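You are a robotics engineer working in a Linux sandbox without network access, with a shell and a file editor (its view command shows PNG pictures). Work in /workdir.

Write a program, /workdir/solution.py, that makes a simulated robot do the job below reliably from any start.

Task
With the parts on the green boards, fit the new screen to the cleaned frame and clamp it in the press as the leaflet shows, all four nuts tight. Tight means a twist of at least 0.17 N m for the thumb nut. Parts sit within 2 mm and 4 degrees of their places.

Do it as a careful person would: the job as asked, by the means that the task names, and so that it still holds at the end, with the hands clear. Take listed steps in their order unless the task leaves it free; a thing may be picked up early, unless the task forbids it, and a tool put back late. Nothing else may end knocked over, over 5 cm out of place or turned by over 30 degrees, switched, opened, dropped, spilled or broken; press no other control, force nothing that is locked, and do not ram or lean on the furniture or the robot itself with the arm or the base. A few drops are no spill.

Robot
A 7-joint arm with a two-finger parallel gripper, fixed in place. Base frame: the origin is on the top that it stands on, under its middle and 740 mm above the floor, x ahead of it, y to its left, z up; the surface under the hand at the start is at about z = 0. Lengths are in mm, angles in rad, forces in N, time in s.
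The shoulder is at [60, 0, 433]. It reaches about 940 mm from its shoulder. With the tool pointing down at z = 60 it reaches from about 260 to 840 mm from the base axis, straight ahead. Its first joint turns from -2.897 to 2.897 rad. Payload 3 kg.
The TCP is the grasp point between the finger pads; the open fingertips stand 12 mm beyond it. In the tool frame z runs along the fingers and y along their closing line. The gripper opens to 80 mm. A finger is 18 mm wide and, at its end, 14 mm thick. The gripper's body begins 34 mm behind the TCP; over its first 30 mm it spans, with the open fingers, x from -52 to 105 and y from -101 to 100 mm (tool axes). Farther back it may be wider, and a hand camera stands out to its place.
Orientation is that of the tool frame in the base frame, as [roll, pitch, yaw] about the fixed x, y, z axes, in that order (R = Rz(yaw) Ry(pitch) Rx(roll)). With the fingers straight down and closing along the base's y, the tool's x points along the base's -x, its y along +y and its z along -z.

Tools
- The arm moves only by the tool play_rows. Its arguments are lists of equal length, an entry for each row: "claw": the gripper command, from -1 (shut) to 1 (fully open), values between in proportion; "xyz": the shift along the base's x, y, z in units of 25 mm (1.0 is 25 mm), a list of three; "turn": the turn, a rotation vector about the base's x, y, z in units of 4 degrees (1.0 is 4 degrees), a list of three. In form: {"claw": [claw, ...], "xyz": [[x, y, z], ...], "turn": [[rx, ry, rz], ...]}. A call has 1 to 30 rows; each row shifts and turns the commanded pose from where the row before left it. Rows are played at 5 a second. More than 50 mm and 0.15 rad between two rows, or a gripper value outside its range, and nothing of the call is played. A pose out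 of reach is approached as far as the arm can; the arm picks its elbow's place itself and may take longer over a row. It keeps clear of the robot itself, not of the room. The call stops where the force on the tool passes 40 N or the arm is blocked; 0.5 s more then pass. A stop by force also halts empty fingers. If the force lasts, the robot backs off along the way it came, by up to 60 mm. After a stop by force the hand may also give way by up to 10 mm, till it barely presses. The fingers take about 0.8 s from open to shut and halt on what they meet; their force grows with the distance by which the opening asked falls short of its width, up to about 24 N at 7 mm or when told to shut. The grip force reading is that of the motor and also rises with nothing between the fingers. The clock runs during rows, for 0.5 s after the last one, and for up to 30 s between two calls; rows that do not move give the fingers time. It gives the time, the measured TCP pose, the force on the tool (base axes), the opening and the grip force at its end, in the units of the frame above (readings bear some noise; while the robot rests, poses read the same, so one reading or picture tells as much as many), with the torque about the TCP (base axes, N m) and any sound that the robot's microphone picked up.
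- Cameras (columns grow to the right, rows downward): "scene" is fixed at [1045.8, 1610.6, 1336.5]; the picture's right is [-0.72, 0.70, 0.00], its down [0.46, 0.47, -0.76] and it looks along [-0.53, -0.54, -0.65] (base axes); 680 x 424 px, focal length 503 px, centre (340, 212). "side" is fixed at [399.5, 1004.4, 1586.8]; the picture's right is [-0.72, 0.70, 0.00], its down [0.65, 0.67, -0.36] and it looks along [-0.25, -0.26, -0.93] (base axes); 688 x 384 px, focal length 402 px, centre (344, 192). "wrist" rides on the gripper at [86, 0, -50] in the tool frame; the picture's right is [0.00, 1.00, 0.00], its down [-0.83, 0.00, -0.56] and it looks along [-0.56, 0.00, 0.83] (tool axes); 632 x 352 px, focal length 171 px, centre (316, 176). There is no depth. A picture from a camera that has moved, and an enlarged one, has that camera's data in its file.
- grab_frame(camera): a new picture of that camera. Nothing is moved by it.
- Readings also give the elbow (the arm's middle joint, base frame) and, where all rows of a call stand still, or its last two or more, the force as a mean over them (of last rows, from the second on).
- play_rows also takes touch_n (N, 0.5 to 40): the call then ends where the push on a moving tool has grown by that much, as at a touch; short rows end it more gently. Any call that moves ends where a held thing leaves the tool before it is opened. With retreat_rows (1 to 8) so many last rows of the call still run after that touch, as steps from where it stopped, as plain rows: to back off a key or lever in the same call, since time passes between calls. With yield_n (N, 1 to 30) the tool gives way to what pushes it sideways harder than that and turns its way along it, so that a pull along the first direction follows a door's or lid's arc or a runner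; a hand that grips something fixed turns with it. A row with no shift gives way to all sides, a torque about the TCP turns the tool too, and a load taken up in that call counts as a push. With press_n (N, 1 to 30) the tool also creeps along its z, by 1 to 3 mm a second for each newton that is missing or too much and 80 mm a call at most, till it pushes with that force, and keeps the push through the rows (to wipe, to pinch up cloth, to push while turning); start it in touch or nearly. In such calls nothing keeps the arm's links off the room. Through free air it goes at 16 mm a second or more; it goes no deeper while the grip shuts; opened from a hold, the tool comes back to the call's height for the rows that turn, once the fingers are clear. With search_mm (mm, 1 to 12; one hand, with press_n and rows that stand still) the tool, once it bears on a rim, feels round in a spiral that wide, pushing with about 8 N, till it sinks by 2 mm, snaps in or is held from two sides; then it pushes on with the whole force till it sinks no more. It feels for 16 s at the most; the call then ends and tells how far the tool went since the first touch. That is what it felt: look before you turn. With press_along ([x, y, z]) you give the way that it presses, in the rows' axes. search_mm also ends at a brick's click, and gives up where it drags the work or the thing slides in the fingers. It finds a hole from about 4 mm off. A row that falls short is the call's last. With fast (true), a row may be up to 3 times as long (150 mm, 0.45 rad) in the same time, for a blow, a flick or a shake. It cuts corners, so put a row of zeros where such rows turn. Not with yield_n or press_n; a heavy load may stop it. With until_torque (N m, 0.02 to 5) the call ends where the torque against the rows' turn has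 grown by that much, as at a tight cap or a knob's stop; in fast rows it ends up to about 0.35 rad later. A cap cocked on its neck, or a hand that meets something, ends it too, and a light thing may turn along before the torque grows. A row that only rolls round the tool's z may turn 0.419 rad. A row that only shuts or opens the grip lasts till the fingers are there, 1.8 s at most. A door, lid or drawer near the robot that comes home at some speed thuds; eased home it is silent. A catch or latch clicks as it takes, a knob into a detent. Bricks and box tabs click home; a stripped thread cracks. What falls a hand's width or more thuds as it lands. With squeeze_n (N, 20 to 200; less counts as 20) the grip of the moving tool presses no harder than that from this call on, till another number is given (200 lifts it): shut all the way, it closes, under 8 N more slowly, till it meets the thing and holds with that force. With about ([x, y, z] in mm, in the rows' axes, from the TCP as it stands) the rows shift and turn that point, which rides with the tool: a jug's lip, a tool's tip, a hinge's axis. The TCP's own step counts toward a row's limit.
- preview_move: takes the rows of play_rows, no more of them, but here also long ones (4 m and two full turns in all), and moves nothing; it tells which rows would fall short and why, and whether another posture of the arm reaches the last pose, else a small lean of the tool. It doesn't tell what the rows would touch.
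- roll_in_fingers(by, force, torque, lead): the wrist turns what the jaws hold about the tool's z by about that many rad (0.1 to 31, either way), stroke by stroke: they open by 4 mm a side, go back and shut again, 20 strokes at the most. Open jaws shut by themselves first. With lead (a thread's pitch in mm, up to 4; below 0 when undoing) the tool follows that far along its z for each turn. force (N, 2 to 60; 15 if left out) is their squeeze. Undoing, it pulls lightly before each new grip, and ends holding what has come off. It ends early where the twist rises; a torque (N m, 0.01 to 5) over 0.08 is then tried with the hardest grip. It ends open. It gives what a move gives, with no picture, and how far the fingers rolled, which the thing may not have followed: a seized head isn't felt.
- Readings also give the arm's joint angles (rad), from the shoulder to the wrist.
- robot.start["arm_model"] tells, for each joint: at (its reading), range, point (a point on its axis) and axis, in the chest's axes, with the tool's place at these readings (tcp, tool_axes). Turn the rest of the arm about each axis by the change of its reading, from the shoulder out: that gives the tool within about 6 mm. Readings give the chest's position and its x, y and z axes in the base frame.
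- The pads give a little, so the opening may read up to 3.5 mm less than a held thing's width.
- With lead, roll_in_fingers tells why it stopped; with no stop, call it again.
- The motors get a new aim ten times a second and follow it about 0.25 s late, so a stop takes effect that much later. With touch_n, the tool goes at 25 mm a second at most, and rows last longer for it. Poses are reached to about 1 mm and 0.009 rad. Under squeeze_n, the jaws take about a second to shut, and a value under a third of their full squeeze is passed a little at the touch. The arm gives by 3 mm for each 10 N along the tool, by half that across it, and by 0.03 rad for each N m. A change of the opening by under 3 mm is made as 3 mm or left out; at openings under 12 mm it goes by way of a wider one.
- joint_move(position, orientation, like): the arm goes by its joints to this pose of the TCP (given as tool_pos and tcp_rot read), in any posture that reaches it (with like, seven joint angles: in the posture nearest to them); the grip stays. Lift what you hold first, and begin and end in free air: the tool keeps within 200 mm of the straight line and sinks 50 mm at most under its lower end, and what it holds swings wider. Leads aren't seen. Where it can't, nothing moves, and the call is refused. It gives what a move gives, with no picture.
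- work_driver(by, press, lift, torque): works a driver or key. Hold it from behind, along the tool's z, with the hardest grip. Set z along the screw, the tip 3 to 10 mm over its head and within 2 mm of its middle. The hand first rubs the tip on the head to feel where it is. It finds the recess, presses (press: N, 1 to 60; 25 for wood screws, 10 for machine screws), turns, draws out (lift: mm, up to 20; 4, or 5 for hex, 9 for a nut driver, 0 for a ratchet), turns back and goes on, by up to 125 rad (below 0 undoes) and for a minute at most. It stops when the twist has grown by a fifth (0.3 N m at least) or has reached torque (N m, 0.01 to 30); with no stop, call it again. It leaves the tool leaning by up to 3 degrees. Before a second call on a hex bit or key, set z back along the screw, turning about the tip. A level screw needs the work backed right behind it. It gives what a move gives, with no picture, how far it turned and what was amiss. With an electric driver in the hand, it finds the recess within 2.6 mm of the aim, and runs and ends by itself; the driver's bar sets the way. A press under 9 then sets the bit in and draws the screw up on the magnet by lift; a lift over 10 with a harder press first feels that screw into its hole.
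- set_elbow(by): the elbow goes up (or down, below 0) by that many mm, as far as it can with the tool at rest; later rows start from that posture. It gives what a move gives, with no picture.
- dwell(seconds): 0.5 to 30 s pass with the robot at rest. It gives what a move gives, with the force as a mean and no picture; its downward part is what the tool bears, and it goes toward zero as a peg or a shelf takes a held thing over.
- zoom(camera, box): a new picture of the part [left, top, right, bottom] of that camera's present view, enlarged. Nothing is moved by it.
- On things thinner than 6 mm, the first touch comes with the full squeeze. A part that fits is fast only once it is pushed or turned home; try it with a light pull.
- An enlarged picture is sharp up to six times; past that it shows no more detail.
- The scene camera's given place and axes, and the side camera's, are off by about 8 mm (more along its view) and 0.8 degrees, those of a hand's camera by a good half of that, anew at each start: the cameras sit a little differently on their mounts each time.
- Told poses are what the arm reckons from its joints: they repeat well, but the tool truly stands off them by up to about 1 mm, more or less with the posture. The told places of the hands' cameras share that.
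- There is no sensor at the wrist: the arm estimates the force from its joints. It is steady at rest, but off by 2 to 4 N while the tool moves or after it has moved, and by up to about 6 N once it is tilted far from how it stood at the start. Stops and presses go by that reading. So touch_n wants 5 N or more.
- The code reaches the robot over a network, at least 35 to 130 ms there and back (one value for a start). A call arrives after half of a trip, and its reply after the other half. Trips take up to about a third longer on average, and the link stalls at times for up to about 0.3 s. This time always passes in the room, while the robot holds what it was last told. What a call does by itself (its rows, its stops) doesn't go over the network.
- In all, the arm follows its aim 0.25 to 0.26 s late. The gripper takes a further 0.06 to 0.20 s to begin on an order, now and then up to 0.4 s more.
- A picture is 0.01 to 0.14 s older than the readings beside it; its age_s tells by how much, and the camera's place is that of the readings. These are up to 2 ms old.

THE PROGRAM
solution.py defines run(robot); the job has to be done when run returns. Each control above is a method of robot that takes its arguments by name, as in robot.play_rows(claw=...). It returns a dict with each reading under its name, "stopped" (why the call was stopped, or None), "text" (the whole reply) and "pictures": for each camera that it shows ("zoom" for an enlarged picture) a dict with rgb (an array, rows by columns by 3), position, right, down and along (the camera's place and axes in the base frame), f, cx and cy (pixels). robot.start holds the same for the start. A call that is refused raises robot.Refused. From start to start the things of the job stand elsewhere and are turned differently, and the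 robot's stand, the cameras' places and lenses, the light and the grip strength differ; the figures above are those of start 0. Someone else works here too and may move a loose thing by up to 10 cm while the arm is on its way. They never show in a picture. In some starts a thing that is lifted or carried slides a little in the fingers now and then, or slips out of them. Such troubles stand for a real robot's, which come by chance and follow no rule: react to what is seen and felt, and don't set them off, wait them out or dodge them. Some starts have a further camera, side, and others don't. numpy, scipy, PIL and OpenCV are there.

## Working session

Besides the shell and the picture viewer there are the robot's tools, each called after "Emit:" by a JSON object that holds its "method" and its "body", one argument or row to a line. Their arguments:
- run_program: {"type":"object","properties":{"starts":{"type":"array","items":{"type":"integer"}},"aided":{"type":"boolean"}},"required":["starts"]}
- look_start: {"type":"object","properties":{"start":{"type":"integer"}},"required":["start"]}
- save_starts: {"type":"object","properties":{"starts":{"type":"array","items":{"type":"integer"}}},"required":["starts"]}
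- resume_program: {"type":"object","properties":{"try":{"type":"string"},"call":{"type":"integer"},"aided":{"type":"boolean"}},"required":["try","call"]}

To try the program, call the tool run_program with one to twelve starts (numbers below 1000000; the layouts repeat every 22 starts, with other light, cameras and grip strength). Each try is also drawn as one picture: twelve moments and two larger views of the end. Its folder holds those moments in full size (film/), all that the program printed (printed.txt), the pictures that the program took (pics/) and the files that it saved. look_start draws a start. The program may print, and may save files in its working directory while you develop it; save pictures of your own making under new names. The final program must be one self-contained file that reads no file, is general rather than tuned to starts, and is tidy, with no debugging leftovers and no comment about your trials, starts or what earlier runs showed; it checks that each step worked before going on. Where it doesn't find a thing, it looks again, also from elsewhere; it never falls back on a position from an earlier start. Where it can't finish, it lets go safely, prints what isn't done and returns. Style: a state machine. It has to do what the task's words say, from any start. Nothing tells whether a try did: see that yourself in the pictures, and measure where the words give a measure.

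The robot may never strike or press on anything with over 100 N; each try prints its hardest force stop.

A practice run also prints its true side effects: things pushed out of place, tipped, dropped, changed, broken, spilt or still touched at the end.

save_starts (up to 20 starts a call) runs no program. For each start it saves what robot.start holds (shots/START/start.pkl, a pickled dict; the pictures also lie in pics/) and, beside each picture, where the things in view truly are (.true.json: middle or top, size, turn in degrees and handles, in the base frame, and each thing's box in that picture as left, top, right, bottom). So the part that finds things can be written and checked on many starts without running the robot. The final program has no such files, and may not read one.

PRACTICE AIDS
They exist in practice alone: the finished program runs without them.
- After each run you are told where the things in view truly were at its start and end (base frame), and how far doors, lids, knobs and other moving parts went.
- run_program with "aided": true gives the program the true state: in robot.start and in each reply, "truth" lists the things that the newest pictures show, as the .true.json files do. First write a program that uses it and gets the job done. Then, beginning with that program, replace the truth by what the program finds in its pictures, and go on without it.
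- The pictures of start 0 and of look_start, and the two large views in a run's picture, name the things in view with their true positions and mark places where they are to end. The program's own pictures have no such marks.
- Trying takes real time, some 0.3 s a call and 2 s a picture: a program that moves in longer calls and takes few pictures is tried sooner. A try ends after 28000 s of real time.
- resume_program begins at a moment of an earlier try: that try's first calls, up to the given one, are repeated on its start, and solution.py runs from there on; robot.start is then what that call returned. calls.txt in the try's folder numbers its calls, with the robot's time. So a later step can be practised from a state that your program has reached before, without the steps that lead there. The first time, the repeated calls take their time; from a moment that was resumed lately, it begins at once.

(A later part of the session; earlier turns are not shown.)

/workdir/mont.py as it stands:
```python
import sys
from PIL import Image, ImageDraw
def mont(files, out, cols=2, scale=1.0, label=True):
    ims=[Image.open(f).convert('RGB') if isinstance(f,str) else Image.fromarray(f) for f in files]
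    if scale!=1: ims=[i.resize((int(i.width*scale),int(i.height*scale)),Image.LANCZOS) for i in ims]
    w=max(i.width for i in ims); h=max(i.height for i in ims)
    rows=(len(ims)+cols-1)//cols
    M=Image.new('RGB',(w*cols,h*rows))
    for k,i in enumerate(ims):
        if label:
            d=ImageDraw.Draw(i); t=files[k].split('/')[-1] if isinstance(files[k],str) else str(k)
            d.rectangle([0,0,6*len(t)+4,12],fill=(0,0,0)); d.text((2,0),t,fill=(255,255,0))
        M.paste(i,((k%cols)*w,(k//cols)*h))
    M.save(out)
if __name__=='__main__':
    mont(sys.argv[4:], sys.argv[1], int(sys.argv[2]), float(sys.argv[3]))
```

```bash
cd /workdir; cat src/j_scout.py src/l_finder.py
```

```text
class Scout:
    """Looks at the bench, keeps its map, and takes the hand from place to place."""

    HEADROOM = 60.0

    def __init__(self, arm, camera):
        self.arm, self.camera = arm, camera
        self.press = self.frame = None
        self.tall = robot_skin(arm.chain.shoulder)
        self.low = np.zeros((0, 3))
        self.fitted = []
        self.surveys = []

    def press_points(self):
        """The press with all that has been fitted to it."""
        return np.vstack([place(self.press, PRESS_POINTS)] + [place(where, part.points) for part, where in self.fitted])

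    def over(self, tool, height):
        """Two poses over a pose: the same, raised as far toward a height as the arm can, and one to
        swing from. That one keeps off the base, and doesn't lean where the wrist would flip."""
        chain = self.arm.chain
        values = chain.polar(tool)
        raised = [shift(z=rise) @ tool for rise in np.linspace(max(height - tool[2, 3], 0), 0, 6)]
        first = raised[0] if values[1] > 330 else next((p for p in raised if chain.solve(p) is not None), tool)
        values[1:3] = np.maximum(values[1:3], (300, height))
        values[4:] *= values[1] > 640
        return [first, chain.unpolar(values)]

    def way(self, start, goal, boxes, margin=10.0):
        """The stations of the lowest clear way between two poses; None if there is none."""
        ends = [start, goal, self.over(start, 0)[1], self.over(goal, 0)[1]]
        headroom = self.HEADROOM + 10 * any(part is PLATE for part, _ in self.fitted)
        base = max(p[2, 3] - lowest(p, boxes) for p in ends) + headroom
        room = min(clearance(p, boxes, self.tall, margin) for p in (start, goal)) - 3
        for height in np.arange(max(base, min(start[2, 3], goal[2, 3])), 480, 30):
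            stations = self.over(start, height) + self.over(goal, height)[::-1]
            if all(clearance(p, boxes, self.tall, margin) >= room for p in self.arm.arcs(start, stations, 15)):
                return stations + [goal]
        return None

    def can_visit(self, goals, boxes):
        """Whether there is a clear way through the goals that the arm can follow. The robot is asked
        only as far as the first cramped goal, after which the arm may have to unwind."""
        self.unwind()
        ways = [self.way(before, goal, boxes) for before, goal in zip([self.arm.tool] + goals, goals)]
        count = next((i + 1 for i, goal in enumerate(goals) if self.arm.chain.cramp(goal)), len(goals))
        return None not in ways and self.arm.can_follow(sum(ways[:count], []))

    def unwind(self, load=()):
        """Brings a contorted arm into an easy posture, high over the bench."""
        arm = self.arm
        if not arm.contorted():
            return
        bearing, radius, height, twist = arm.chain.polar(arm.tool)[:4]
        arm.play(arm.steps_through([shift(z=max(130 - height, 0)) @ arm.tool], 25))
        for outward, upward in ((420, 260), (440, 340), (450, 430)):
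            goal = arm.chain.unpolar(np.r_[bearing, outward, upward, np.clip(twist, -45, 135), 0, 0, 0])
            if radius < 500 and clearance(goal, self.hand(load), self.tall, 50) >= 50 and arm.take_posture(goal):
                say('  unwound', arm.joints)  #D
                return

    def hand(self, load=()):
        return HAND_BOXES + finger_boxes(self.arm.opening) + list(load)

    def travel(self, goal, load=(), opening=None):
        """Goes up, across and down to a pose. The fingers may be set to an opening on top."""
        arm = self.arm
        self.unwind(load)
        stations = self.way(arm.tool, goal, self.hand(load))
        if stations is None:
            raise OutOfReach("there is no clear way")
        if stations[0][2, 3] > arm.tool[2, 3] + 3:
            arm.move(stations[0])
        poses = [arm.tool] + arm.arcs(arm.tool, stations[1:-1])
        arm.move(*[p for last, p in zip(poses, poses[1:]) if abs(difference(p, last)).max() > 0.02] or stations[-2:-1])
        arm.raise_elbow()
        if opening is not None:
            arm.set_opening(opening)
        if not load:
            if stations[-2][2, 3] > goal[2, 3] + 1:
                arm.move(goal, stride=30)
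        elif arm.feel(goal, 5, 8) and np.linalg.norm((arm.tool - goal)[:3, 3]) > 3:
            raise Obstructed("something is in the way")

    def eye_at(self, point, yaw, pitch):
        """The tool's pose that has the camera at a point."""
        turned = tool_down(yaw, pitch)
        return shift(*(point - place(turned, self.camera.mount[:3, 3]))) @ turned

    def find_press(self):
        arm, camera = self.arm, self.camera
        arm.rise(max(400 - arm.tool[2, 3], 0))
        first = arm.chain.polar(arm.tool)[0]
        for bearing in sorted((first, 0, 60, -60, 120, -120), key=lambda b: abs(b - first)):
            if not arm.take_posture(arm.chain.unpolar(np.r_[bearing, 450, 430, 0, 0, 0, 0]) @ turn(Y, 12)):
                continue
            view = camera.zoom((60, 0, 572, 212))
            below = pose((*view.eye[:2], 12)) @ turn(Z, bearing) @ shift(x=120)
            for _, guess in search(PRESS, [view], below, leans([Z], range(0, 360, 5)), (330, 550, 0), 5.0, 3):
                close = camera.shoot_around(guess[:3, 3], 125)
                turns = leans([Z], np.r_[-8:9:2, 172:189:2])
                _, guess = search(PRESS, [close], guess, turns, (16, 16, 6), 2.0)[0]
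                where, score = fit(PRESS, guess, [close], (4, 3, 2, 1.5, 1), (30, 30, 5, 0.003, 0.003, 1))
                if score > 0.4:
                    self.press = upright(where)
                    return
        raise Trouble("the press isn't to be seen")

    def overhead(self, eye, pitch):
        """A clear and reachable pose near the one that has the camera at a point; None if there is none."""
        tool = self.eye_at(eye, heading(-self.press[:3, 1]), pitch)
        away = (tool[:3, 3] - self.arm.chain.shoulder) * (1, 1, 0)
        tool = shift(*(unit(away) * np.clip(np.linalg.norm(away), 300, 760) - away)) @ tool
        for _ in range(12):
            if self.arm.chain.solve(tool) is None:
                tool = shift(*(unit(away) * (20 if np.linalg.norm(away) < 450 else -20))) @ tool
            elif clearance(tool, self.hand(), self.tall, 20) < 20:
                tool = shift(z=30) @ tool
            else:
                return tool
        return None

    def pictures_from(self, eyes, pitch, bounds):
        views = []
        for tool in (self.overhead(eye, pitch) for eye in eyes):
            if tool is None or any(np.linalg.norm((tool - view.tool)[:3, 3]) < 40 for view in views):
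                continue
            poses = self.arm.arc(self.arm.tool, tool)
            if views and not self.arm.contorted() and all(clearance(p, self.hand(), self.tall, 15) >= 15 for p in poses):
                self.arm.move(*poses)
            else:
                self.travel(tool)
            views.append(self.camera.zoom(bounds))
        return views

    def fly_over(self, middle, columns, rows, height):
        spots = [(x, y, height) for i, y in enumerate(rows) for x in columns[::(-1) ** i]]
        eyes = place(pose(np.multiply(middle, (1, 1, 0)), self.press[:3, :3]), spots)
        return self.pictures_from(eyes, 25, self.camera.MIDDLE)

    def survey_bench(self, aside=0):
        """Flies over the whole bench and maps it. The first time, it also notes what stands tall."""
        views = self.fly_over(self.press[:3, 3] + aside, (-340, -160, 20, 200), (280, 140, 0, -140), 420)
        if not self.surveys:
            eyes = place(self.press, ((-60, 60, 420), (-130, 60, 460), (-130, 130, 410), (-200, 60, 420)))
            fronts = self.pictures_from(eyes, -18, self.camera.WIDE)
            self.press = self.camera.calibrate(PRESS, self.press, views + fronts, (6, 4, 3, 2, 1.5))
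            things = tall_things(agreed(relief(fronts, np.arange(-10, 310, 4.0), 2), 6))
            self.tall = np.vstack([self.tall, things, back_wall(self.press, things)])
        self.surveys.append(Survey(views, self.press[:3, 3], 620, bool(self.surveys)))
        self.low = thinned(agreed(self.surveys[-1].clouds, 3), 2)
        keep('survey', views, low=self.low, tall=self.tall, press=self.press, args=(self.press[:3, 3], 620, len(self.surveys) > 1)); say('survey', len(views))  #D

    def survey_around(self, middle, reach=170):
        """Looks over a part of the bench from lower down, and maps it anew."""
        views = self.fly_over(middle + 35 * self.press[:3, 1], (-90, 0, 90), (90, 0, -90), 250)
        if len(views) > 2:
            self.surveys.append(Survey(views, middle, reach, True))
            fresh = near(thinned(agreed(self.surveys[-1].clouds, 2.5), 2), middle, reach)
            self.low = np.vstack([self.low[np.hypot(*(self.low - middle)[:, :2].T) > reach], fresh])
            keep('around', views, args=(middle, reach, True)); say('around', middle, len(views))  #D

    def in_sight(self, point, eye, margin):
        """Whether the line of sight to a point passes the tall things by a margin."""
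        tall = near(self.tall, point, np.linalg.norm(eye - point) + margin)
        return cKDTree(np.linspace(eye, point, 40)).query(tall)[0].min(initial=np.inf) > margin

    def viewpoints(self, target, height, yaws=()):
        """Three clear and reachable poses from which the camera sees a point from different sides."""
        arm, boxes = self.arm, self.hand()
        now = heading(-arm.tool[:3, 0])
        patterns = ((0, ((-0.55, 0.4), (-0.55, -0.4), (0.03, 0))), (15, ((-0.45, 0.4), (-0.45, -0.4), (0.25, 0))),
                    (-20, ((-1.1, 0.35), (-1.1, -0.35), (-0.5, 0))))
        options = []
        for yaw, (pitch, offsets), aside, scale in itertools.product(
                yaws if len(yaws) else now + np.arange(0, 360, 30), patterns, (0, 0.45, -0.45), (1, 1.25, 1.6, 2.2)):
            eyes = [target + place(turn(Z, yaw), (x, y + aside, 1)) * height * scale for x, y in offsets]
            tools = [self.eye_at(eye, yaw, pitch) for eye in eyes]
            cost = abs(wrap(yaw - now)) / 120 + abs(pitch) / 5 + 3 * abs(aside) + 6 * (scale - 1)
            options.append((cost + max(arm.chain.twist_cost(tool) + arm.chain.cramp(tool) for tool in tools), eyes, tools))
        for _, eyes, tools in sorted(options, key=lambda option: option[0]):
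            if (all(clearance(shift(z=rise) @ tool, boxes, self.tall, 15) >= 15 for tool in tools for rise in (0, 50, 100))
                    and all(self.in_sight(target + 15 * Z, eye, 10) for eye in eyes)
                    and all(arm.chain.solve(tool) is not None for tool in tools)):
                tools.sort(key=lambda tool: np.linalg.norm((tool - arm.tool)[:3, 3]))
                if self.can_visit(tools, boxes):
                    return tools
        raise OutOfReach("there is no place to look from")

    def inspect(self, target, large, yaws=()):
        """Three close pictures of a place, for a large part or a small one."""
        views = []
        for tool in self.viewpoints(target, 190 if large else 160, yaws):
            self.travel(tool)
            views.append(self.camera.shoot_around(target, 95 if large else 45))
        return views

    def measure_press(self):
        middle, camera = self.press[:3, 3], self.camera
        views = self.inspect(middle, True, [heading(-self.press[:3, 1]) + a for a in (0, 20, -20)])
        self.arm.set_opening(30)
        camera.look_at_fingers()
        self.arm.set_opening(80)
        views += self.inspect(middle, True, [heading(self.press[:3, 0]) + a for a in (0, 20, -20)])
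        self.press = camera.calibrate(PRESS, self.press, views, (3, 2, 1.5, 1, 0.8, 0.6, 0.6))

    def forget(self, part, where):
        self.low = self.low[distance_to(self.low, [part.box(where)]) > 9]

    def note_obstacle(self, point):
        """Puts something that was felt near a point on the map."""
        self.low = np.vstack([self.low, patch(circle(40, point[:2]), 12, 4).skin[:, POINT]])

    def free_spots(self, part, wish, taken):
        """Level poses on the bench with room for a part, the handiest and the nearest to a wish first.
        taken: points that are known to belong to things."""
        extents = [np.percentile(place(inverse(self.press), points), (2, 98), axis=0)
                   for points in (self.surveys[0].bare_top(), self.low[abs(self.low[:, 2]) < 4])]
        low, high = np.min(extents, (0, 1))[:2], np.max(extents, (0, 1))[:2]
        middles = grid(*(np.arange(a, b, 12) for a, b in zip(low, high)), -self.press[2, 3]).reshape(-1, 3)
        away = np.hypot(*(place(self.press, middles) - self.arm.chain.shoulder)[:, :2].T)
        middles, away = middles[(away > 330) & (away < 740)], away[(away > 330) & (away < 740)]
        solid_points = np.vstack([self.low[self.low[:, 2] > 2.5], self.press_points(), self.tall, taken])
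        things, marks, tall = (cKDTree(place(inverse(self.press), points)[:, :2]) for points in (solid_points, self.low, self.tall))
        cost = np.linalg.norm(place(self.press, middles) - wish, axis=1) + 2 * np.maximum(abs(away - 540) - 80, 0)
        cost += 8 * np.maximum(160 - tall.query(middles[:, :2])[0], 0) + 4 * np.maximum(30 - marks.query(middles[:, :2])[0], 0)
        if part.large:
            footprint, margin = grid(*np.linspace(part.low, part.high, 13).T[:2]).reshape(-1, 3), 9
        else:
            footprint, margin = np.zeros((1, 3)), part.radius + 12
        spots = []
        for turned in leans([Z], range(0, 180, 30) if part.large else [0]):
            covered = (middles[:, None] + place(turned, footprint))[..., :2]
            room = things.query(covered, distance_upper_bound=margin + 30)[0].min(1) - margin
            inside = np.minimum(covered - low, high - covered).min((1, 2)) - (0 if part.large else 50)
            total = cost + 5 * np.maximum(30 - room, 0) + 2 * np.maximum(30 - inside, 0)
            spots += [(total[i], self.press @ shift(*middles[i]) @ turned) for i in np.flatnonzero((room > 0) & (inside > 0))]
        return [spot for _, spot in sorted(spots, key=lambda spot: spot[0])]


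# ----------------------------------------------------------------------------------------------
# Finding loose parts, and checking fitted ones.
# ----------------------------------------------------------------------------------------------

def take_note(notes, part):
    """Takes the oldest note on a kind of part from a list; None if there is none."""
    index = next((i for i, (other, _) in enumerate(notes) if other is part), None)
    return None if index is None else notes.pop(index)[1]


class Finder:
    """Follows leads to loose parts, and looks anew when the leads run out.

    Its notes begin with a kind of part. left: where parts were last seen or set down. sighted: where
    parts have been seen. searched: where it has looked in vain. missed: the scores and points of leads
    that came to nothing. strangers: look-alikes. astray: about where a kind of part has been lost.
    A time is told as the number of surveys made until then.
    """

    CERTAIN = 0.48

    def __init__(self, scout):
        self.scout = scout
        self.left, self.sighted, self.searched, self.missed, self.strangers = [], [], [], [], []
        self.astray = {}

    def open_hunches(self, part, time):
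        """The scores and points of a survey's hunches that nothing has explained since. Those in places
        that were searched before count for less."""
        known = [note for note in self.scout.fitted + self.left + self.strangers if note[0].sign == part.sign]
        known += [(other, where) for other, where, then in self.sighted if then > time and (other is part or not part.large)]
        hunches = self.scout.surveys[time].hunches(part)
        points = np.reshape([where[:3, 3] for _, where in hunches], (-1, 3))
        for (score, _), point, gap in zip(hunches, points, distance_to(points, [other.box(where) for other, where in known])):
            looks = [then for other, spot, then in self.searched
                     if other is part and np.hypot(*(point - spot)[:2]) < 4 + 0.5 * part.radius]
            if gap > 3 and max(looks, default=0) <= time:
                yield score * 0.85 ** len(looks), point

    def leads(self, part):
        """The open hunches of all surveys, the best first. What is astray is likelier to be near where it was lost."""
        lost_at, lost_then = self.astray.get(part, (Z, np.inf))
        leads = []
        for time in range(1 if part.home and part not in self.astray else len(self.scout.surveys)):
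            leads += [(score + 0.2 * (time >= lost_then) * np.exp(-np.hypot(*(point - lost_at)[:2]) / 100), score, point)
                      for score, point in self.open_hunches(part, time)]
        return [(score, point) for _, score, point in sorted(leads, key=lambda lead: -lead[0])]

    def on_press(self):
        """The small parts that lie loose on the press. Each is noted as left there."""
        def on_top(point):
            return (abs(place(inverse(self.scout.press), point)[:2]) < PRESS_OUTLINE.max(0)).all() and point[2] > 11

        found = []
        for part in (STOP, READER, SLEEVE, NUT):
            count = sum(other is part for other, _, _ in STEPS[len(self.scout.fitted):])
            for _, point in self.leads(part)[:count]:
                sighting = self.examine(part, point) if on_top(point) else None
                if sighting is not None and on_top(sighting[0][:3, 3]):
                    found.insert(0, part)
                    self.left.insert(0, (part, sighting[0]))
                elif sighting is not None:
                    self.left.append((part, sighting[0]))
        return found

    def left_points(self):
        """Points of the parts that have been set down on the bench."""
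        return np.vstack([np.zeros((0, 3))] + [place(where, part.points) for part, where in self.left])

    def lose(self, part, point):
        """Notes that a part is astray somewhere near a point."""
        self.missed.append((part, (np.inf, point)))

    def examine(self, part, point):
        """Looks closely for a part near a point. Gives its pose and the points around it, or None."""
        time, spot, yaws = len(self.scout.surveys), point, ()
        credible = 0.42 if part is SLEEVE else 0.33
        for needed in (self.CERTAIN, credible):
            try:
                views = self.scout.inspect(spot, part.large, yaws)
            except OutOfReach:
                break
            where, belief = recognise(part, views, spot)
            say('examine', part.name, spot, '->', where[:3, 3], 'tilt %.0f belief %.2f' % (tilt(where), belief), truth_of(part, where))  #D
            keep('look ' + part.name, views, where=where, point=spot)  #D
            if belief < 0.7 * credible:
                break
            if self.foreign(part, where, views):
                self.strangers.append((part, where))
                break
            if belief >= needed:
                self.sighted.append((part, where, time))
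                return where, thinned(agreed(relief(views, np.arange(-4, 50, 1.0), 2), 1.5), 1.5)
            spot, yaws = where[:3, 3], heading(-self.scout.arm.tool[:3, 0]) + np.arange(60, 301, 30)
        self.searched.append((part, point, time))
        return None

    def foreign(self, part, where, views):
        """Whether what was seen is fitted already, or is a look-alike: a sleeve, or a part on a blue board."""
        if any(other is part and np.linalg.norm((where - seat)[:3, 3]) < 6 for other, seat in self.scout.fitted):
            return True
        if part.home is None:
            return False
        if part is SELFIE and recognise(SLEEVE, views, where[:3, 3] - 5 * Z)[1] > credence(part, where, views):
            return True
        return colour_at(place(where, part.home.skin[:, POINT]), views, BLUE) > 0.5

    def look_around(self, part, doubt):
        """Surveys the place of the best lead that came to nothing, if the other leads are poor beside it.
        Tells whether it did."""
        self.missed.sort(key=lambda note: -note[1][0])
        score = next((score for other, (score, _) in self.missed if other is part), 0)
        if not score or (score < np.inf and any(other > doubt * score for other, _ in self.leads(part))):
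            return False
        point = take_note(self.missed, part)[1] * (1, 1, 0)
        self.astray[part] = point, len(self.scout.surveys)
        self.scout.survey_around(point)
        return True

    def find(self, part):
        """The pose of a loose part of a kind and the points around it."""
        misses, doubt = 0, 0.73
        while misses < 18:
            strangers, where = len(self.strangers), take_note(self.left, part)
            if where is None:
                doubt = 0.73 if self.look_around(part, doubt) else doubt
                if misses in (8, 15) or not self.leads(part):
                    self.astray.setdefault(part, (Z, np.inf))
                    self.scout.survey_bench(45 * place(turn(Z, 100 * len(self.scout.surveys)), X))
                say('leads', part.name, [round(float(s), 2) for s, _ in self.leads(part)[:7]])  #D
            score, point = next(iter(self.leads(part)), (0, None)) if where is None else (np.inf, where[:3, 3])
            if point is None:
                break
            sighting = self.examine(part, point)
            if sighting is not None:
                self.astray.pop(part, None)
                return sighting
            if score == np.inf or len(self.strangers) == strangers:
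                self.missed.append((part, (score, point)))
                misses, doubt = misses + 1, doubt + 0.07
        raise Trouble(f"no {part.name} is to be found")

    def measure(self, part, seat):
        """The pose of a part that should be in its seat, and whether it is."""
        views = self.scout.inspect(seat[:3, 3], part.large)
        boxes = [(seat @ shift(z=-1.5), np.array([12, 12, 2.5]))] if part.tiny else []
        leeway = (3, 3, 1, 0.002, 0.002, 0.1) if part.tiny else (3, 3, 3, 0.1, 0.1, 0.1)
        where, _ = fit(part.model, seat, views, (2, 1.5, 1, 0.8, 0.6), leeway, boxes)
        belief = credence(part, where, views, boxes)
        error = difference(inverse(seat) @ where, np.eye(4))
        say('check', part.name, error * S6, 'belief %.2f' % belief, truth_of(part, seat))  #D
        keep('check ' + part.name, views, where=where, seat=seat)  #D
        turned = np.degrees(np.linalg.norm(error[3:6 if part.folds else 5]))
        placed = np.hypot(*error[:2]) < (3 if part.thin else 2) and abs(error[2]) < (2.5 if part.thin else 1.8)
        grille = part is EARPIECE and colour_at(place(where, grid((-1, 0, 1), range(-4, 5), 1.9).reshape(-1, 3)), views, PALE) > 0.5
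        return where, (belief > 0.24 or grille) and placed and turned < (3 if part.large else 8)
```

```bash
cd /workdir; cat src/k_grips.py src/c_things.py src/i_bench.py
```

```text
# ----------------------------------------------------------------------------------------------
# Grips: how a part may be held so that it can be both taken up and set down.
# ----------------------------------------------------------------------------------------------

PLAY = 1.8


class Grip:
    """A way to hold a part: hold is the tool's pose in the part's frame, and gap is how far from
    the part the open fingers are."""

    def __init__(self, part, hold, width, gap, cost):
        self.part, self.hold, self.width, self.gap, self.cost = part, hold, width, gap, cost

    def load(self):
        """The part's box in the tool's frame."""
        return [self.part.box(inverse(self.hold))]

    def coaxial(self):
        return self.hold[2, 2] < -0.999 and np.hypot(*self.hold[:2, 3]) < 0.5

    def fingers(self, gap=None):
        """The room that the fingers take as they shut on the part from a gap away, or let it go."""
        shut, opened = finger_boxes(self.width + 1), finger_boxes(self.width + 2 * (gap or self.gap))
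        return [(pose((a + b)[:3, 3] / 2), half + abs(a - b)[:3, 3] / 2) for (a, half), (b, _) in zip(shut, opened)]


def pad_places(part, breadth, pitch):
    """Places of the TCP beside a face of a part, for a hand pitched against it, with their costs.
    A round part touches along a line, which has to lie well inside the pads."""
    bottom, top = part.body[2:]
    half, margin = (0.5, 2) if part.round else (breadth / 2, 0)
    face = grid(np.linspace(-half, half, 41), np.linspace(bottom, top, 21))[..., [0, 2, 1]].reshape(-1, 3)
    face = place(turn(Y, -180 - pitch), face)
    wanted = min(2 * half, 18) * min(part.bite - margin, top - bottom) / (2 * half * (top - bottom))
    offsets = (0, 10, -10, 20, -20, 32, -32) if half > 40 else (0, 2, -2, 4, -4, 6.5, -6.5)
    for offset in face[:, 0].mean() + np.array(offsets):
        beside = face[abs(face[:, 0] - offset) <= 9 - margin / 2]
        for bite in part.bite * np.array([0.6, 0.8, 1, 1.25, 1.6]):
            depth = beside[:, 2].min(initial=1e3) + bite - TIP
            covered = beside[(beside[:, 2] < depth + TIP - margin) & (beside[:, 2] > depth - 6.5)]
            share = len(covered) / len(face) / wanted
            if share > (0.5 if part.round else 0.25):
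                aside = abs(covered[:, 0].mean() - face[:, 0].mean()) / (15 if half > 40 else 3)
                cost = 2.5 * abs(np.log(share)) + 0.5 * abs(np.log(bite / part.bite)) + aside
                yield (offset, 0, depth), cost + abs(covered[:, 0].mean() - offset) / 6


def grips(part, where):
    """All ways to hold a part from above."""
    found = []
    yaws = (0, 180) if part.large else (0, 90, 180, 270)
    if part.round:
        yaws = heading(where[2, :2]) + np.arange(0, 360, 15)
    places = {}
    for yaw in yaws:
        faced = where @ turn(Z, yaw)
        roll, plumb = abs(90 - angle(faced[:3, 1], Z)), np.degrees(np.arctan2(faced[2, 0], faced[2, 2]))
        breadth, width = part.body[:2] if round(yaw) % 180 == 0 else part.body[1::-1]
        pitches = (0, 8, -8, 16, -16, 26, -26, 35, -35)[:9 if part.round else 7]
        for pitch in pitches if abs(plumb) < 12 else np.arange(-180, 180, 7.5):
            lean = wrap(pitch - plumb)
            if roll < 28 and -42 < lean < 56:
                if (breadth, pitch) not in places:
                    places[breadth, pitch] = list(pad_places(part, breadth, pitch))
                for position, cost in places[breadth, pitch]:
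                    hold = tool_down(yaw, pitch) @ shift(*position)
                    cost += (abs(lean) + 2 * roll) / 25
                    found += [Grip(part, hold, width, 4, cost), Grip(part, hold, width, 2, cost + 1)]
    return found


def rough_grips(part, where):
    """Ways to seize a small level part askew, so that it turns as the fingers shut."""
    found = []
    if part.folds and not part.large and tilt(where) < 12:
        for yaw in (yaw for yaw in range(0, 360, 15) if 0 < abs(wrap(yaw, 90)) < (20 if part is STOP else 50)):
            width = np.ptp(place(turn(Z, -yaw), part.points)[:, 1])
            for (position, cost), pitch in ((p, pitch) for pitch in (0, 16, -16) for p in pad_places(part, min(part.body[:2]), pitch)):
                cost += 4 + abs(wrap(yaw, 90)) / 20 + abs(pitch) / 25
                found.append(Grip(part, tool_down(yaw, pitch) @ shift(*position), width, 2, cost))
    return found


def side_grips(part, where):
    """Ways to hold a small part that lies on its side by its top and its bottom, to carry it as it lies."""
    found = []
    if not part.large and not part.tiny and abs(tilt(where) - 90) < 25:
        bottom, top = part.body[2] if part is STOP else part.low[2], part.body[3]
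        tips = shift(*place(where, (0, 0, (bottom + top) / 2)) - 0.1 * part.body[0] * Z)
        for yaw, pitch in itertools.product((90, -90), (0, 16, -16, 30, -30)):
            tool = tips @ tool_down(heading(where[:3, 2]) + yaw, pitch) @ shift(z=-TIP)
            found += [Grip(part, inverse(where) @ tool, top - bottom, gap, 4 + abs(pitch) / 25 - gap / 2) for gap in (4, 2)]
    return found


def crowding(tool, boxes, points, margin):
    """How much points get in the way of boxes of the tool's frame."""
    local = place(inverse(tool), points[points[:, 2] > lowest(tool, boxes) - margin])
    return np.clip(1 - distance_to(local, boxes) / margin, 0, 2).sum()


class Berth:
    """Where a part is to be set down: the poses that will do with their costs, the level on which
    the fingers would land, the points that they must keep clear of, how far the part may drop, and
    how far the hand may lean."""

    def __init__(self, poses, floor, points, drop, lean):
        self.poses, self.floor, self.drop, self.lean = poses, floor, drop, lean
        self.points = near(points, poses[0][1][:3, 3], 75)


def attitudes(grip, where):
    """How a held part may be let go on the bench: the tilt at which it comes to rest, how far it
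    has to topple for that, and its turn."""
    part, axis = grip.part, grip.hold[:3, 1]
    if abs(axis[2]) > 0.7:
        return [(90, 0, pose(axes=where[:3, :3]))]
    side = np.sign(np.cross(Z, where[:3, 2]) @ where[:3, :3] @ axis + 1e-9)
    rests = part.rests[1:] if part is STOP and tilt(where) > 20 else part.rests
    steepest = {0: 45 if part.tiny else 18, 50: 0, 90: 9 if part.tiny else 18}
    return [(rest, beyond, turn(axis, side * (rest + beyond))) for rest in rests for beyond in range(0, steepest[rest] + 1, 9)
            if rest + beyond <= tilt(where) + 4 * (not beyond)] or [(0, 0, np.eye(4))]


class Planner:
    """Chooses grips."""

    def __init__(self, scout):
        self.scout, self.chain = scout, scout.arm.chain
        self.stretches = {}

    def stretch(self, tool):
        """How awkward it is for the arm to come down to about a pose; inf if it can't."""
        key = tuple(np.round(np.r_[tool[:3, 3] / 15, 30 * tool[:3, 0], 30 * tool[:3, 2]]))
        if key not in self.stretches:
            low = self.chain.solve(tool)
            high = None if low is None else self.chain.solve(shift(z=50) @ tool)
            wrist = np.inf if high is None else max(abs(low[4]), abs(high[4]))
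            self.stretches[key] = 2 * max(wrist - 1, 0) + self.chain.twist_cost(tool) / 2
        return self.stretches[key]

    def strain(self, tool, points):
        """How awkward a pose is for the hand's body and for the arm; inf if it can't be taken."""
        if lowest(tool, HAND_BOXES) < 7 or self.stretch(tool) == np.inf:
            return np.inf
        tall = near(self.scout.tall, tool[:3, 3], 330)
        if any(clearance(shift(z=rise) @ tool, HAND_BOXES, tall, room) < room for rise, room in ((0, 6), (30, 8))):
            return np.inf
        crowded = crowding(tool, HAND_BOXES, points, 6)
        return np.inf if crowded > 12 else crowded / 4 + self.stretch(tool)

    def shortfall(self, grip, tool, berth):
        """How far above its berth a part is when the fingers can go no lower."""
        fingers = grip.fingers(PLAY)
        least = max(berth.floor + 0.3 - lowest(tool, fingers), 0)
        for rise in np.arange(least, berth.drop + 0.01, 0.5):
            if clearance(shift(z=rise) @ tool, fingers, berth.points, 0.3) >= 0.3:
                return rise
        return np.inf

    def choose(self, options, where, points, berths, barred=()):
        """The best of some grips on a part amid points, and the pose in which to set it down; None if
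        there is none. berths gives the berth for a grip. Tool poses like the barred ones are avoided."""
        if not options:
            return None
        part = options[0].part
        bottom = place(where, part.points)[:, 2].min()
        floor = max(bottom, 0) + 0.6 if bottom < 8 else bottom - 2
        points = near(points, where[:3, 3], 160)
        points = points[(distance_to(points, [part.box(where)]) > 2.5) & (points[:, 2] > min(bottom, 5) + 2)]
        solid_points = near(self.scout.press_points(), where[:3, 3], 160)
        close, solid_close = (near(cloud, where[:3, 3], 75) for cloud in (points, solid_points))
        best, choice, known = np.inf, None, {}
        for grip in sorted(options, key=lambda grip: grip.cost):
            if grip.cost >= best:
                break
            tool, fingers = where @ grip.hold, grip.fingers()
            if lowest(tool, fingers) < floor or clearance(tool, fingers, solid_close, 0.3) < 0.3:
                continue
            cost = grip.cost + min(crowding(tool, fingers, close, 1.5) / 4, 8)
            cost += 3 * sum(abs(tool[:3, 1] @ other[:3, 1]) > 0.9 for other in barred)
            cost += 3 * sum(abs(difference(tool, other)[3:]).max() < 0.1 for other in barred)
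            cost += self.strain(tool, np.vstack([points, solid_points])) if cost < best else 0
            eye = place(tool @ shift(z=-25), self.scout.camera.mount[:3, 3])
            berth = berths(grip) if cost < best and self.scout.in_sight(where[:3, 3], eye, 5) else None
            for extra, goal in berth.poses if berth else ():
                key = np.round(goal @ grip.hold, 2).tobytes() + bytes([int(grip.width)])
                if key not in known and cost + extra < best:
                    known[key] = self.awkwardness(grip, goal @ grip.hold, berth)
                if cost + extra + known.get(key, np.inf) < best:
                    best, choice = cost + extra + known[key], (grip, goal)
        if choice: say('plan', part.name, 'cost %.1f' % best, 'w', choice[0].width, 'gap', choice[0].gap, choice[0].hold[:3, 3], 'lean %.0f %.0f' % tuple(angle((w @ choice[0].hold)[:3, 2], -Z) for w in (where, choice[1])))  #D
        return choice

    def resting(self, grip, where, points):
        """The pose in which the shut fingers rest on top of a part, upright if there is room for that."""
        sides = (np.arange(-size, size + 1) / 2 for size in grip.part.body[:2])
        face = place(where, grid(*sides, grip.part.high[2]).reshape(-1, 3))
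        leaning = where @ grip.hold
        plumb = shift(*place(leaning, (0, 0, TIP))) @ tool_down(heading(leaning[:3, 1]) - 90)
        solid_points = self.scout.press_points()
        for tool in (plumb, leaning):
            local = place(inverse(tool), face)
            tool = tool @ shift(z=local[(abs(local[:, :2]) < (9, 14)).all(1), 2].min(initial=50) - TIP)
            if clearance(tool, finger_boxes(0), solid_points, 1) >= 1 and self.strain(tool, np.vstack([points, solid_points])) < 6:
                break
        return tool

    def rightings(self, spot):
        """For each way that a part on its side may point at a spot, how awkward it is to lean the hand over it."""
        points = near(np.vstack([self.scout.low, self.scout.press_points()]), spot[:3, 3], 160)
        return {yaw: min(2 * self.strain(spot @ shift(z=16) @ tool_down(yaw, 45), points), 10) for yaw in range(0, 360, 45)}

    def bench_berths(self, where, spot):
        """For each grip, a berth on the bench in which a part that lies anyhow is as nearly upright as
        may be. One that stays on its side has to lie so that the hand can lean over to right it."""
        rightings = self.rightings(spot)

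        def berth(grip):
            part, poses = grip.part, []
            for rest, beyond, attitude in attitudes(grip, where):
                attitude = turn(Z, -heading(attitude[:3, 2]) if rest else 0) @ attitude
                landed = shift(z=-place(attitude, part.points)[:, 2].min()) @ attitude
                poses += [(rest / 4 + beyond / 8 + (rightings[yaw] if rest else 0), spot @ turn(Z, yaw) @ landed)
                          for yaw in range(0, 360, 180 if part.large else 45)]
            poses.sort(key=lambda option: option[0])
            return Berth(poses, spot[2, 3] + 0.3, np.zeros((0, 3)), 4 if part.tiny else 1.5, 60)

        return berth

    def twister(self, where):
        """An upright grip on a nut that is on its stud."""
        holds = [tool_down(yaw) @ shift(z=NUT.bite - NUT.body[3] - TIP) for yaw in range(0, 360, 30)]
        points = self.scout.press_points()
        return Grip(NUT, min(holds, key=lambda hold: self.strain(where @ hold, points)), NUT.body[1], 4, 0)

    def awkwardness(self, grip, tool, berth):
        lean = angle(tool[:3, 2], -Z)
        rise = self.shortfall(grip, tool, berth) if lean < berth.lean else np.inf
        if rise == np.inf:
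            return rise
        points = np.vstack([near(self.scout.low, tool[:3, 3], 160), berth.points])
        return lean / 15 + 2 * rise / max(berth.drop, 1) + self.strain(shift(z=rise) @ tool, points)


# ----------------------------------------------------------------------------------------------
# The things of the job. The press's frame lies on its top, with x along the arrow; a part's
# frame lies in its middle, with the axes that it has in the press.
# ----------------------------------------------------------------------------------------------

DARK, GLASS, NOT_GLASS, PALE, GREY, YELLOW, ORANGE, RED, GREEN, BLUE = range(10)


def corners(x, y):
    return [(x, y), (-x, y), (-x, -y), (x, -y)]


STUDS, STUD_HEIGHT = corners(52.2, 41.1), 33.0
PRESS_OUTLINE = rectangle(184.8, 108.6, 6)
READER_POCKET, EARPIECE_POCKET, SELFIE_POCKET = (-43.9, 0), (57.9, -16), (57.9, 0)
FRAME_FLOOR, FRAME_RIM = 2.75, 3.9


def press_model():
    arrow = np.array([(0, -3), (8, -3), (8, -7.5), (18.5, 0), (8, 7.5), (8, 3), (0, 3)]) + (12.95, 44.2)
    model = mark(PRESS_OUTLINE, -1.06, 5, -1) + mark(arrow, 0, 2, 1) + patch(arrow, 0, 2, YELLOW)
    model += patch(rectangle(170, 70), 0, 12, DARK)
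    for hole, stud in zip(corners(76.85, 15.05), STUDS):
        model += mark(circle(5.1, hole), 0, 2, -1) + mark(circle(4.1, stud), STUD_HEIGHT, 2)
    return model


def press_points():
    """The press as an obstacle."""
    model = patch(PRESS_OUTLINE, 0, 3) + wall(PRESS_OUTLINE, -12, 0.5, 2)
    for stud, rib in zip(STUDS, corners(31, 32.5)):
        model += wall(circle(6, stud), 0, STUD_HEIGHT, 1.5) + patch(circle(6, stud), STUD_HEIGHT, 1)
        model += patch(rectangle(18, 3, 0, rib), 6.3, 1)
    return model.skin[:, POINT]


def stop_model():
    model = solid(rectangle(16, 49.9, 2.2), -1.35, 8.5, 2, YELLOW) + core(7.2, 24.2, -0.8, 8.2)
    for y in (-15.05, 15.05):
        model += solid(circle(4.7, (0, y)), -7.6, -1.5, 1.5, GREY)
    return model


def frame_model():
    bay = [(-53.6, -23.15), (28.05, -23.15), (28.05, 23.15), (-53.6, 23.15),
           (-53.6, 9.3), (-34.85, 9.3), (-34.85, -9.3), (-53.6, -9.3)]
    dark = [np.array(bay), rectangle(17.45, 47.4, 1.5, (40.8, 0)), rectangle(8.7, 11.5, 2, (57.7, 17.4))]
    pockets = [rectangle(11.4, 12.4, 0, READER_POCKET), rectangle(7.4, 13.4, 0, EARPIECE_POCKET),
               rectangle(9.4, 9.4, 0, SELFIE_POCKET)]
    sheet = rectangle(120.6, 52.4, 2.5, (2.7, 0))
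    recess = rectangle(133.4, 57.4, 6.8)
    model = solid(rectangle(136, 60, 8.2), -4, FRAME_RIM, 4, holes=[recess]) + mark(recess, FRAME_RIM, 5, -1)
    model += mark(sheet, FRAME_FLOOR, 3, 1) + patch(sheet, FRAME_FLOOR, 4, PALE, holes=dark + pockets)
    model += patch(dark[0], FRAME_FLOOR, 9, DARK)
    return sum((mark(outline, FRAME_FLOOR, 2.5, -1) for outline in dark + pockets), model)


def lens_model(length, width, lens, height, colour):
    model = solid(rectangle(length, width, 0.3), -1.8, 2, 1, colour, holes=[circle(lens + 0.5)])
    model += patch(circle(lens - 1.5), height, 1, GLASS) + patch(circle(lens - 1.5), -1.8, 1, NOT_GLASS, -Z)
    return model + mark(circle(lens), height, 0.7, -1)


def earpiece_model():
    grille = rectangle(5.2, 11.2)
    model = solid(rectangle(6.9, 12.9, 0.3), -1.9, 1.9, 1, DARK, -1, [grille])
    return model + mark(grille, 1.9, 1, 1) + patch(grille, 1.9, 1.5, PALE) + patch(grille, -1.9, 1, DARK, -Z)


def screen_model():
    outline, tab = rectangle(133, 57, 6.6), rectangle(9.35, 12.6, 2, (59.8, -17.6))
    model = mark(outline, 1, 3, -1) + patch(outline, 1, 9, DARK, holes=[tab]) + patch(outline, 1, 4)
    return model + wall(outline, -1, 1, 2) + mark(tab, 1, 1.5) + patch(tab, 1, 2, RED)


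def sleeve_model():
    model = solid(circle(13.9), -8, 8, 1.5, PALE, holes=[circle(8.3)])
    for side in (1, -1):
        model += mark(circle(8.3), 8 * side, 1.5, -1, side * Z) + mark(circle(6.55), 7.25 * side, 1, -1, side * Z)
    return model


def plate_model():
    model = solid(rectangle(137.8, 103.8, 6), -15, -7, 4) + solid(circle(21.8), -7, 15.2, 2.5, DARK, -1)
    return sum((mark(circle(7.1, stud), -7, 2) for stud in STUDS), model + core(7, 7, -7, 15))


def nut_model():
    bore = [circle(7.5)]
    model = solid(circle(24.2), -3.5, 7.5, 2, YELLOW, holes=bore) + solid(circle(14), -7.5, -3.5, 2, YELLOW, holes=bore)
    model += mark(bore[0], 7.5, 1.2, -1) + mark(bore[0], -7.5, 1.2, -1, -Z)
    return model + core(8.3, 8.3, -3.2, 7.2) + core(8.3, 8.3, -3.2, 7.2).at(turn(Z, 45))


def board(length, width, z, gap):
    """The green board around a part that lies in its own place."""
    return skin_model(along(rectangle(length + 2 * gap, width + 2 * gap, gap), z, gap / 3)[0], Z, GREEN)


def leans(axes, angles):
    return [turn(axis, degrees) for axis in axes for degrees in angles]


def rolls(axis, angles, z):
    return [shift(z=z) @ turn(axis, degrees) @ shift(z=-z) for degrees in angles]


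class Part:
    """A kind of part.

    folds: into how many like pieces a full turn about its z falls (0: it is round).
    sign: the colour, or the heights above the bench, by which it is first noticed.
    leans: how it may lie if it isn't upright. twins: other poses in which it looks much the same.
    body: the length, width, bottom and top of what the fingers hold.
    bite: how far below that top the fingertips should be.
    entry: how far above its seat it first meets something. drop: from how far it may be let go.
    floor: the height, from its seated middle, of what the fingertips would land on.
    rests: the tilts at which it stays put on the bench. home: what is around it in its own place.
    """

    def __init__(self, name, model, folds, sign, leans, body, bite, entry, drop, floor,
                 rests=(0,), twins=(), home=None):
        self.name, self.model, self.folds, self.sign, self.leans = name, model, folds, sign, leans
        self.body, self.bite, self.entry, self.drop, self.floor = body, bite, entry, drop, floor
        self.rests, self.twins, self.home = rests, twins, home
        self.points = np.vstack([model.edges[:, POINT], model.skin[:, POINT]])
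        self.low, self.high = self.points.min(0), self.points.max(0)
        self.radius = np.linalg.norm(self.points, axis=1).max()
        self.large, self.tiny, self.thin = self.radius > 50, self.radius < 10, body[3] - body[2] < 5
        self.round = not folds or (self.large and body[0] == body[1])

    def turns_at(self, rest, step):
        """The ways to lie at a tilt."""
        span = 360 if rest % 180 else 360 / self.folds if self.folds else 1
        return [turn(Z, yaw) @ turn(Y, rest) for yaw in np.arange(0, span, step)]

    def leaning_turns(self, step):
        return [turn(Z, yaw) @ lean for lean in self.leans for yaw in np.arange(0, 360, step)]

    def like_turns(self):
        return [turn(Z, yaw) for yaw in np.arange(0, 360, 360 / (self.folds or 24))]

    def box(self, where):
        middle, half = box(self.low, self.high)
        return where @ middle, half


PRESS, PRESS_POINTS = press_model(), press_points()
SLANTS, TUMBLES = leans((X, Y), (8, -8)), leans((X, Y), (25, 50, 90)) + [turn(X, 180)]
STOP = Part("end stop", stop_model(), 2, YELLOW, leans([Y], (25, 70, 135, 180)) + leans([X], (15, 90)),
            (16, 50, -1.1, 8.5), bite=7, entry=7, drop=3, floor=-1.4, rests=(0, 50, 90), twins=rolls(Y, (90, 180, 270), 3.7))
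FRAME = Part("frame", frame_model(), 1, (5, 30), SLANTS,
             (120, 60, -4, FRAME_RIM), bite=4.5, entry=10, drop=0, floor=-4.2, twins=[turn(Z, 180)])
READER = Part("fingerprint reader", lens_model(10.9, 11.9, 5.9, 2.1, ORANGE), 2, ORANGE, TUMBLES,
              (11, 12, -1.8, 2), bite=2.3, entry=4, drop=3.5, floor=2, rests=(0, 90), twins=[turn(Z, 90), turn(X, 180)])
EARPIECE = Part("earpiece", earpiece_model(), 2, (-1, 30), TUMBLES, (7, 13, -1.9, 1.9), bite=2.2, entry=4, drop=6, floor=2,
                rests=(0, 90), twins=[turn(X, 180)], home=board(7, 13, -2, 5))
SELFIE = Part("selfie camera", lens_model(8.7, 8.7, 6.5, 2.45, PALE), 4, (-1, 30), TUMBLES, (9, 9, -1.8, 2),
              bite=2.4, entry=4, drop=4.5, floor=2.3, rests=(0, 90), twins=[turn(X, 180)], home=board(9, 9, -2, 5))
SCREEN = Part("screen", screen_model(), 1, (1, 30), SLANTS,
              (118, 57, -1, 1), bite=1.6, entry=1.2, drop=2.2, floor=0.25, twins=[turn(Z, 180)])
PAD = Part("pad", solid(rectangle(126, 52, 6), -2.4, 3.2, 4, RED), 2, RED, SLANTS,
           (112, 52, -3.2, 3.2), bite=4.5, entry=0, drop=0, floor=-3.4)
SLEEVE = Part("sleeve", sleeve_model(), 0, (9, 32), leans([Y], (25, 50, 70, 90)),
              (14, 14, -8, 8), bite=8, entry=33, drop=5, floor=-8, rests=(0, 90))
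PLATE = Part("plate", plate_model(), 2, (26, 62), SLANTS, (22, 22, -7, 15.2), bite=16, entry=17, drop=0, floor=-7)
NUT = Part("thumb nut", nut_model(), 0, YELLOW, leans([Y], (20, 43, 65, 90, 135, 180)),
           (24.5, 24.5, -3.5, 7.5), bite=9, entry=9, drop=0, floor=-7.5, rests=(0, 90), twins=rolls(Y, [180], 2))
KINDS = (STOP, FRAME, READER, EARPIECE, SELFIE, SCREEN, PAD, SLEEVE, PLATE, NUT)

# The leaflet's steps: each part, what it is placed by (the press or the frame), and its seat there.
CROSSWISE = [STUDS[i] for i in (0, 2, 1, 3)]
STEPS = ([(STOP, PRESS, (x, 0, 1.5)) for x in (-76.85, 76.85)]
         + [(FRAME, PRESS, (0, 0, 4.3)),
            (READER, FRAME, (*READER_POCKET, FRAME_FLOOR - 2)),
            (EARPIECE, FRAME, (*EARPIECE_POCKET, FRAME_FLOOR - 2)),
            (SELFIE, FRAME, (*SELFIE_POCKET, FRAME_FLOOR - 2.3)),
            (SCREEN, FRAME, (0, 0, FRAME_FLOOR + 0.9)),
            (PAD, FRAME, (0, 0, FRAME_FLOOR + 5.3))]
         + [(SLEEVE, PRESS, (*stud, 8)) for stud in STUDS]
         + [(PLATE, PRESS, (0, 0, 31))]
         + [(NUT, PRESS, (*stud, 31.5)) for stud in CROSSWISE])


# ----------------------------------------------------------------------------------------------
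# What stands on the bench, as points, and ways through the room that keep clear of it.
# ----------------------------------------------------------------------------------------------

STAND = box((-215, -145, 65), (155, 220, 105))


def thinned(points, cell):
    return points[np.unique(np.round(points / cell), axis=0, return_index=True)[1]]


def near(points, middle, radius):
    return points[np.hypot(*(points - middle)[:, :2].T) < radius]


def agreed(clouds, radius):
    """The points that the relief of another view bears out."""
    trees = [cKDTree(cloud) for cloud in clouds]
    kept = []
    for cloud in clouds:
        near = sum(np.isfinite(tree.query(cloud, [3], distance_upper_bound=radius)[0][:, 0]) for tree in trees)
        kept.append(cloud[near >= 2])
    return np.vstack(kept)


def clusters(points, gap):
    """The points in groups that lie more than a gap apart."""
    pairs = cKDTree(points).query_pairs(gap, output_type="ndarray")
    links = coo_matrix((np.ones(len(pairs)), pairs.T), (len(points),) * 2)
    count, labels = connected_components(links, directed=False)
    return [points[labels == label] for label in range(count)]


def tall_things(points):
    """The outsides of leaflets and other large things, closed down to the bench."""
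    hulls = [np.zeros((0, 3))]
    points = thinned(points[(points[:, 2] > 28) & (distance_to(points, [STAND]) > 25)], 5)
    for group in clusters(points, 12):
        if (group[:, 2] > 80).sum() > 100:
            hull = ConvexHull(np.vstack([group, group * (1, 1, 0)]), qhull_options="QJ")
            low, high = hull.min_bound - 20, hull.max_bound + 20
            cells = np.mgrid[low[0]:high[0]:7, low[1]:high[1]:7, 20:high[2]:7].reshape(3, -1).T
            outside = np.full(len(cells), -np.inf)
            for face in hull.equations:
                outside = np.maximum(outside, cells @ face[:3] + face[3])
            hulls.append(cells[abs(outside) < 5])
    return np.vstack(hulls)


def back_wall(press, things):
    """The wall that runs along the bench, taken to be close behind the things that stand on it."""
    behind = place(inverse(press), things)[:, 1].min(initial=-300) - 45
    return place(press, grid(np.arange(-700, 600, 20), np.arange(20, 760, 20), behind).reshape(-1, 3)[:, [0, 2, 1]])


def box_skin(middle, half, step):
    outline = rectangle(2 * half[0], 2 * half[1])
    return place(middle, (wall(outline, -half[2], half[2], step) + patch(outline, half[2], step)).skin[:, POINT])


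def robot_skin(shoulder):
    """The stand and the arm's foot."""
    return np.vstack([box_skin(*STAND, 8), wall(circle(150, shoulder[:2]), 105, shoulder[2] + 70, 12).skin[:, POINT]])


def lowest(tool, boxes):
    return min(place(tool, middle[:3, 3])[2] - abs(tool[2, :3] @ middle[:3, :3]) @ half for middle, half in boxes)


def clearance(tool, boxes, points, limit):
    """How far boxes of the tool's frame are from the bench and from points, up to a limit."""
    bottom = lowest(tool, boxes)
    local = place(inverse(tool), points[points[:, 2] > bottom - limit])
    result = min(bottom, limit)
    for middle, half in boxes:
        near = local[(abs(local - middle[:3, 3]) < abs(middle[:3, :3]) @ half + limit).all(1)]
        result = distance_to(near, [(middle, half)]).min(initial=result)
    return result
```

```bash
cd /workdir; cat exp.py; cat off.py; cat ed.py; cat S; ls runs | tail -30
```

```text
def run(robot):
    global SPY
    SPY = Spy(robot); job = Job(SPY); arm = job.arm; ch = arm.chain; arm.claw = -1
    np.set_printoptions(precision=2)
    def jm(tag, goal, like=True):
        k = dict(position=goal[:3, 3].tolist(), orientation=Rotation.from_matrix(goal[:3, :3]).as_euler("xyz").tolist())
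        if like is True: k['like'] = ch.solve(goal).tolist()
        elif like is not None: k['like'] = list(map(float, like))
        try: arm.read(robot.joint_move(**k)); _print(tag, 'ok', arm.joints, arm.opening, 't', arm.reply['t']); return True
        except robot.Refused as x: _print(tag, 'REF', str(x)[:100])
    b, r, h, tw = ch.polar(arm.tool)[:4]; q0 = arm.joints
    goal = ch.unpolar(np.r_[b, 420, 260, tw, 0, 0, 0]); q1 = ch.solve(goal); _print(q0, q1, ch.forward(q0)[0][:3, 3], arm.tool[:3, 3])
    t = 0
    for _ in range(8):
        for d in (1, 0.5, 0.25, 0.1):
            u = min(t + d, 1); q = q0 + (q1 - q0) * u
            if jm('to %.2f' % u, ch.forward(q)[0], q): t = u; break
        else: break
        if t == 1: break
    jm('back', ch.forward(q0)[0], q0)
    arm.set_opening(30)
    jm('back empty', ch.forward(q0)[0], q0)
    jm('empty', goal)
import glob,pickle,time,os,sys,re
for _f in sorted(glob.glob('/workdir/src/[a-z]_*.py')): exec(compile(open(_f).read(),_f,'exec'))
exec(compile(open('/workdir/devtail.py').read(),'devtail.py','exec'))
_d=open('/workdir/dev.py').read(); exec(_d[_d.index('def toolpose'):_d.index('def unpack')])
from mont import mont
print=_print; say=_print
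def snapshot(j): pass
def keep(*a,**k): pass
def views(e): return [unpack(d) for d in e['views']]
def u8(v): return np.clip(v.image.balanced(),0,255).astype("u1")
def put(e): pass
class Fake:
    class Refused(Exception): pass
    def __init__(s,start): s.start=start; s.n=0
    def preview_move(s,**k): return {'text':''}
def offline(run,call=None):
    global SPY
    L=load(run); st=L.get('start') or pickle.load(open(f"/workdir/shots/{run.split('start')[1]}/start.pkl",'rb'))
    SPY=Fake(st); job=Job(SPY)
    if call: restore(job,run,call)
    return job,L['log']
def cloud(V): return thinned(agreed(relief(V, np.arange(-4, 50, 1.0), 2), 1.5), 1.5)
def sub(p,a,b):
    import glob
    p=glob.glob('/workdir/src/'+p+'*')[0] if '.' not in p else p; s=open(p).read(); assert s.count(a)==1,(p,a,s.count(a)); open(p,'w').write(s.replace(a,b))
#!/bin/bash
awk -v a=${2:-0} -v b=${3:-99999} '$1>=a && $1<=b' /workdir/runs/$1/said.txt | grep -E "${4:-.}" | cut -c1-${W:-160}
030_start9
031_start0
031_start1
031_start10
031_start11
031_start16
031_start17
031_start18
031_start4
031_start6
031_start7
031_start8
031_start9
032_start22
032_start23
032_start26
032_start28
032_start29
032_start30
032_start31
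032_start32
032_start33
032_start38
032_start39
032_start40
033_start32
034_start32
035_start26
036_start26
037_start26
```

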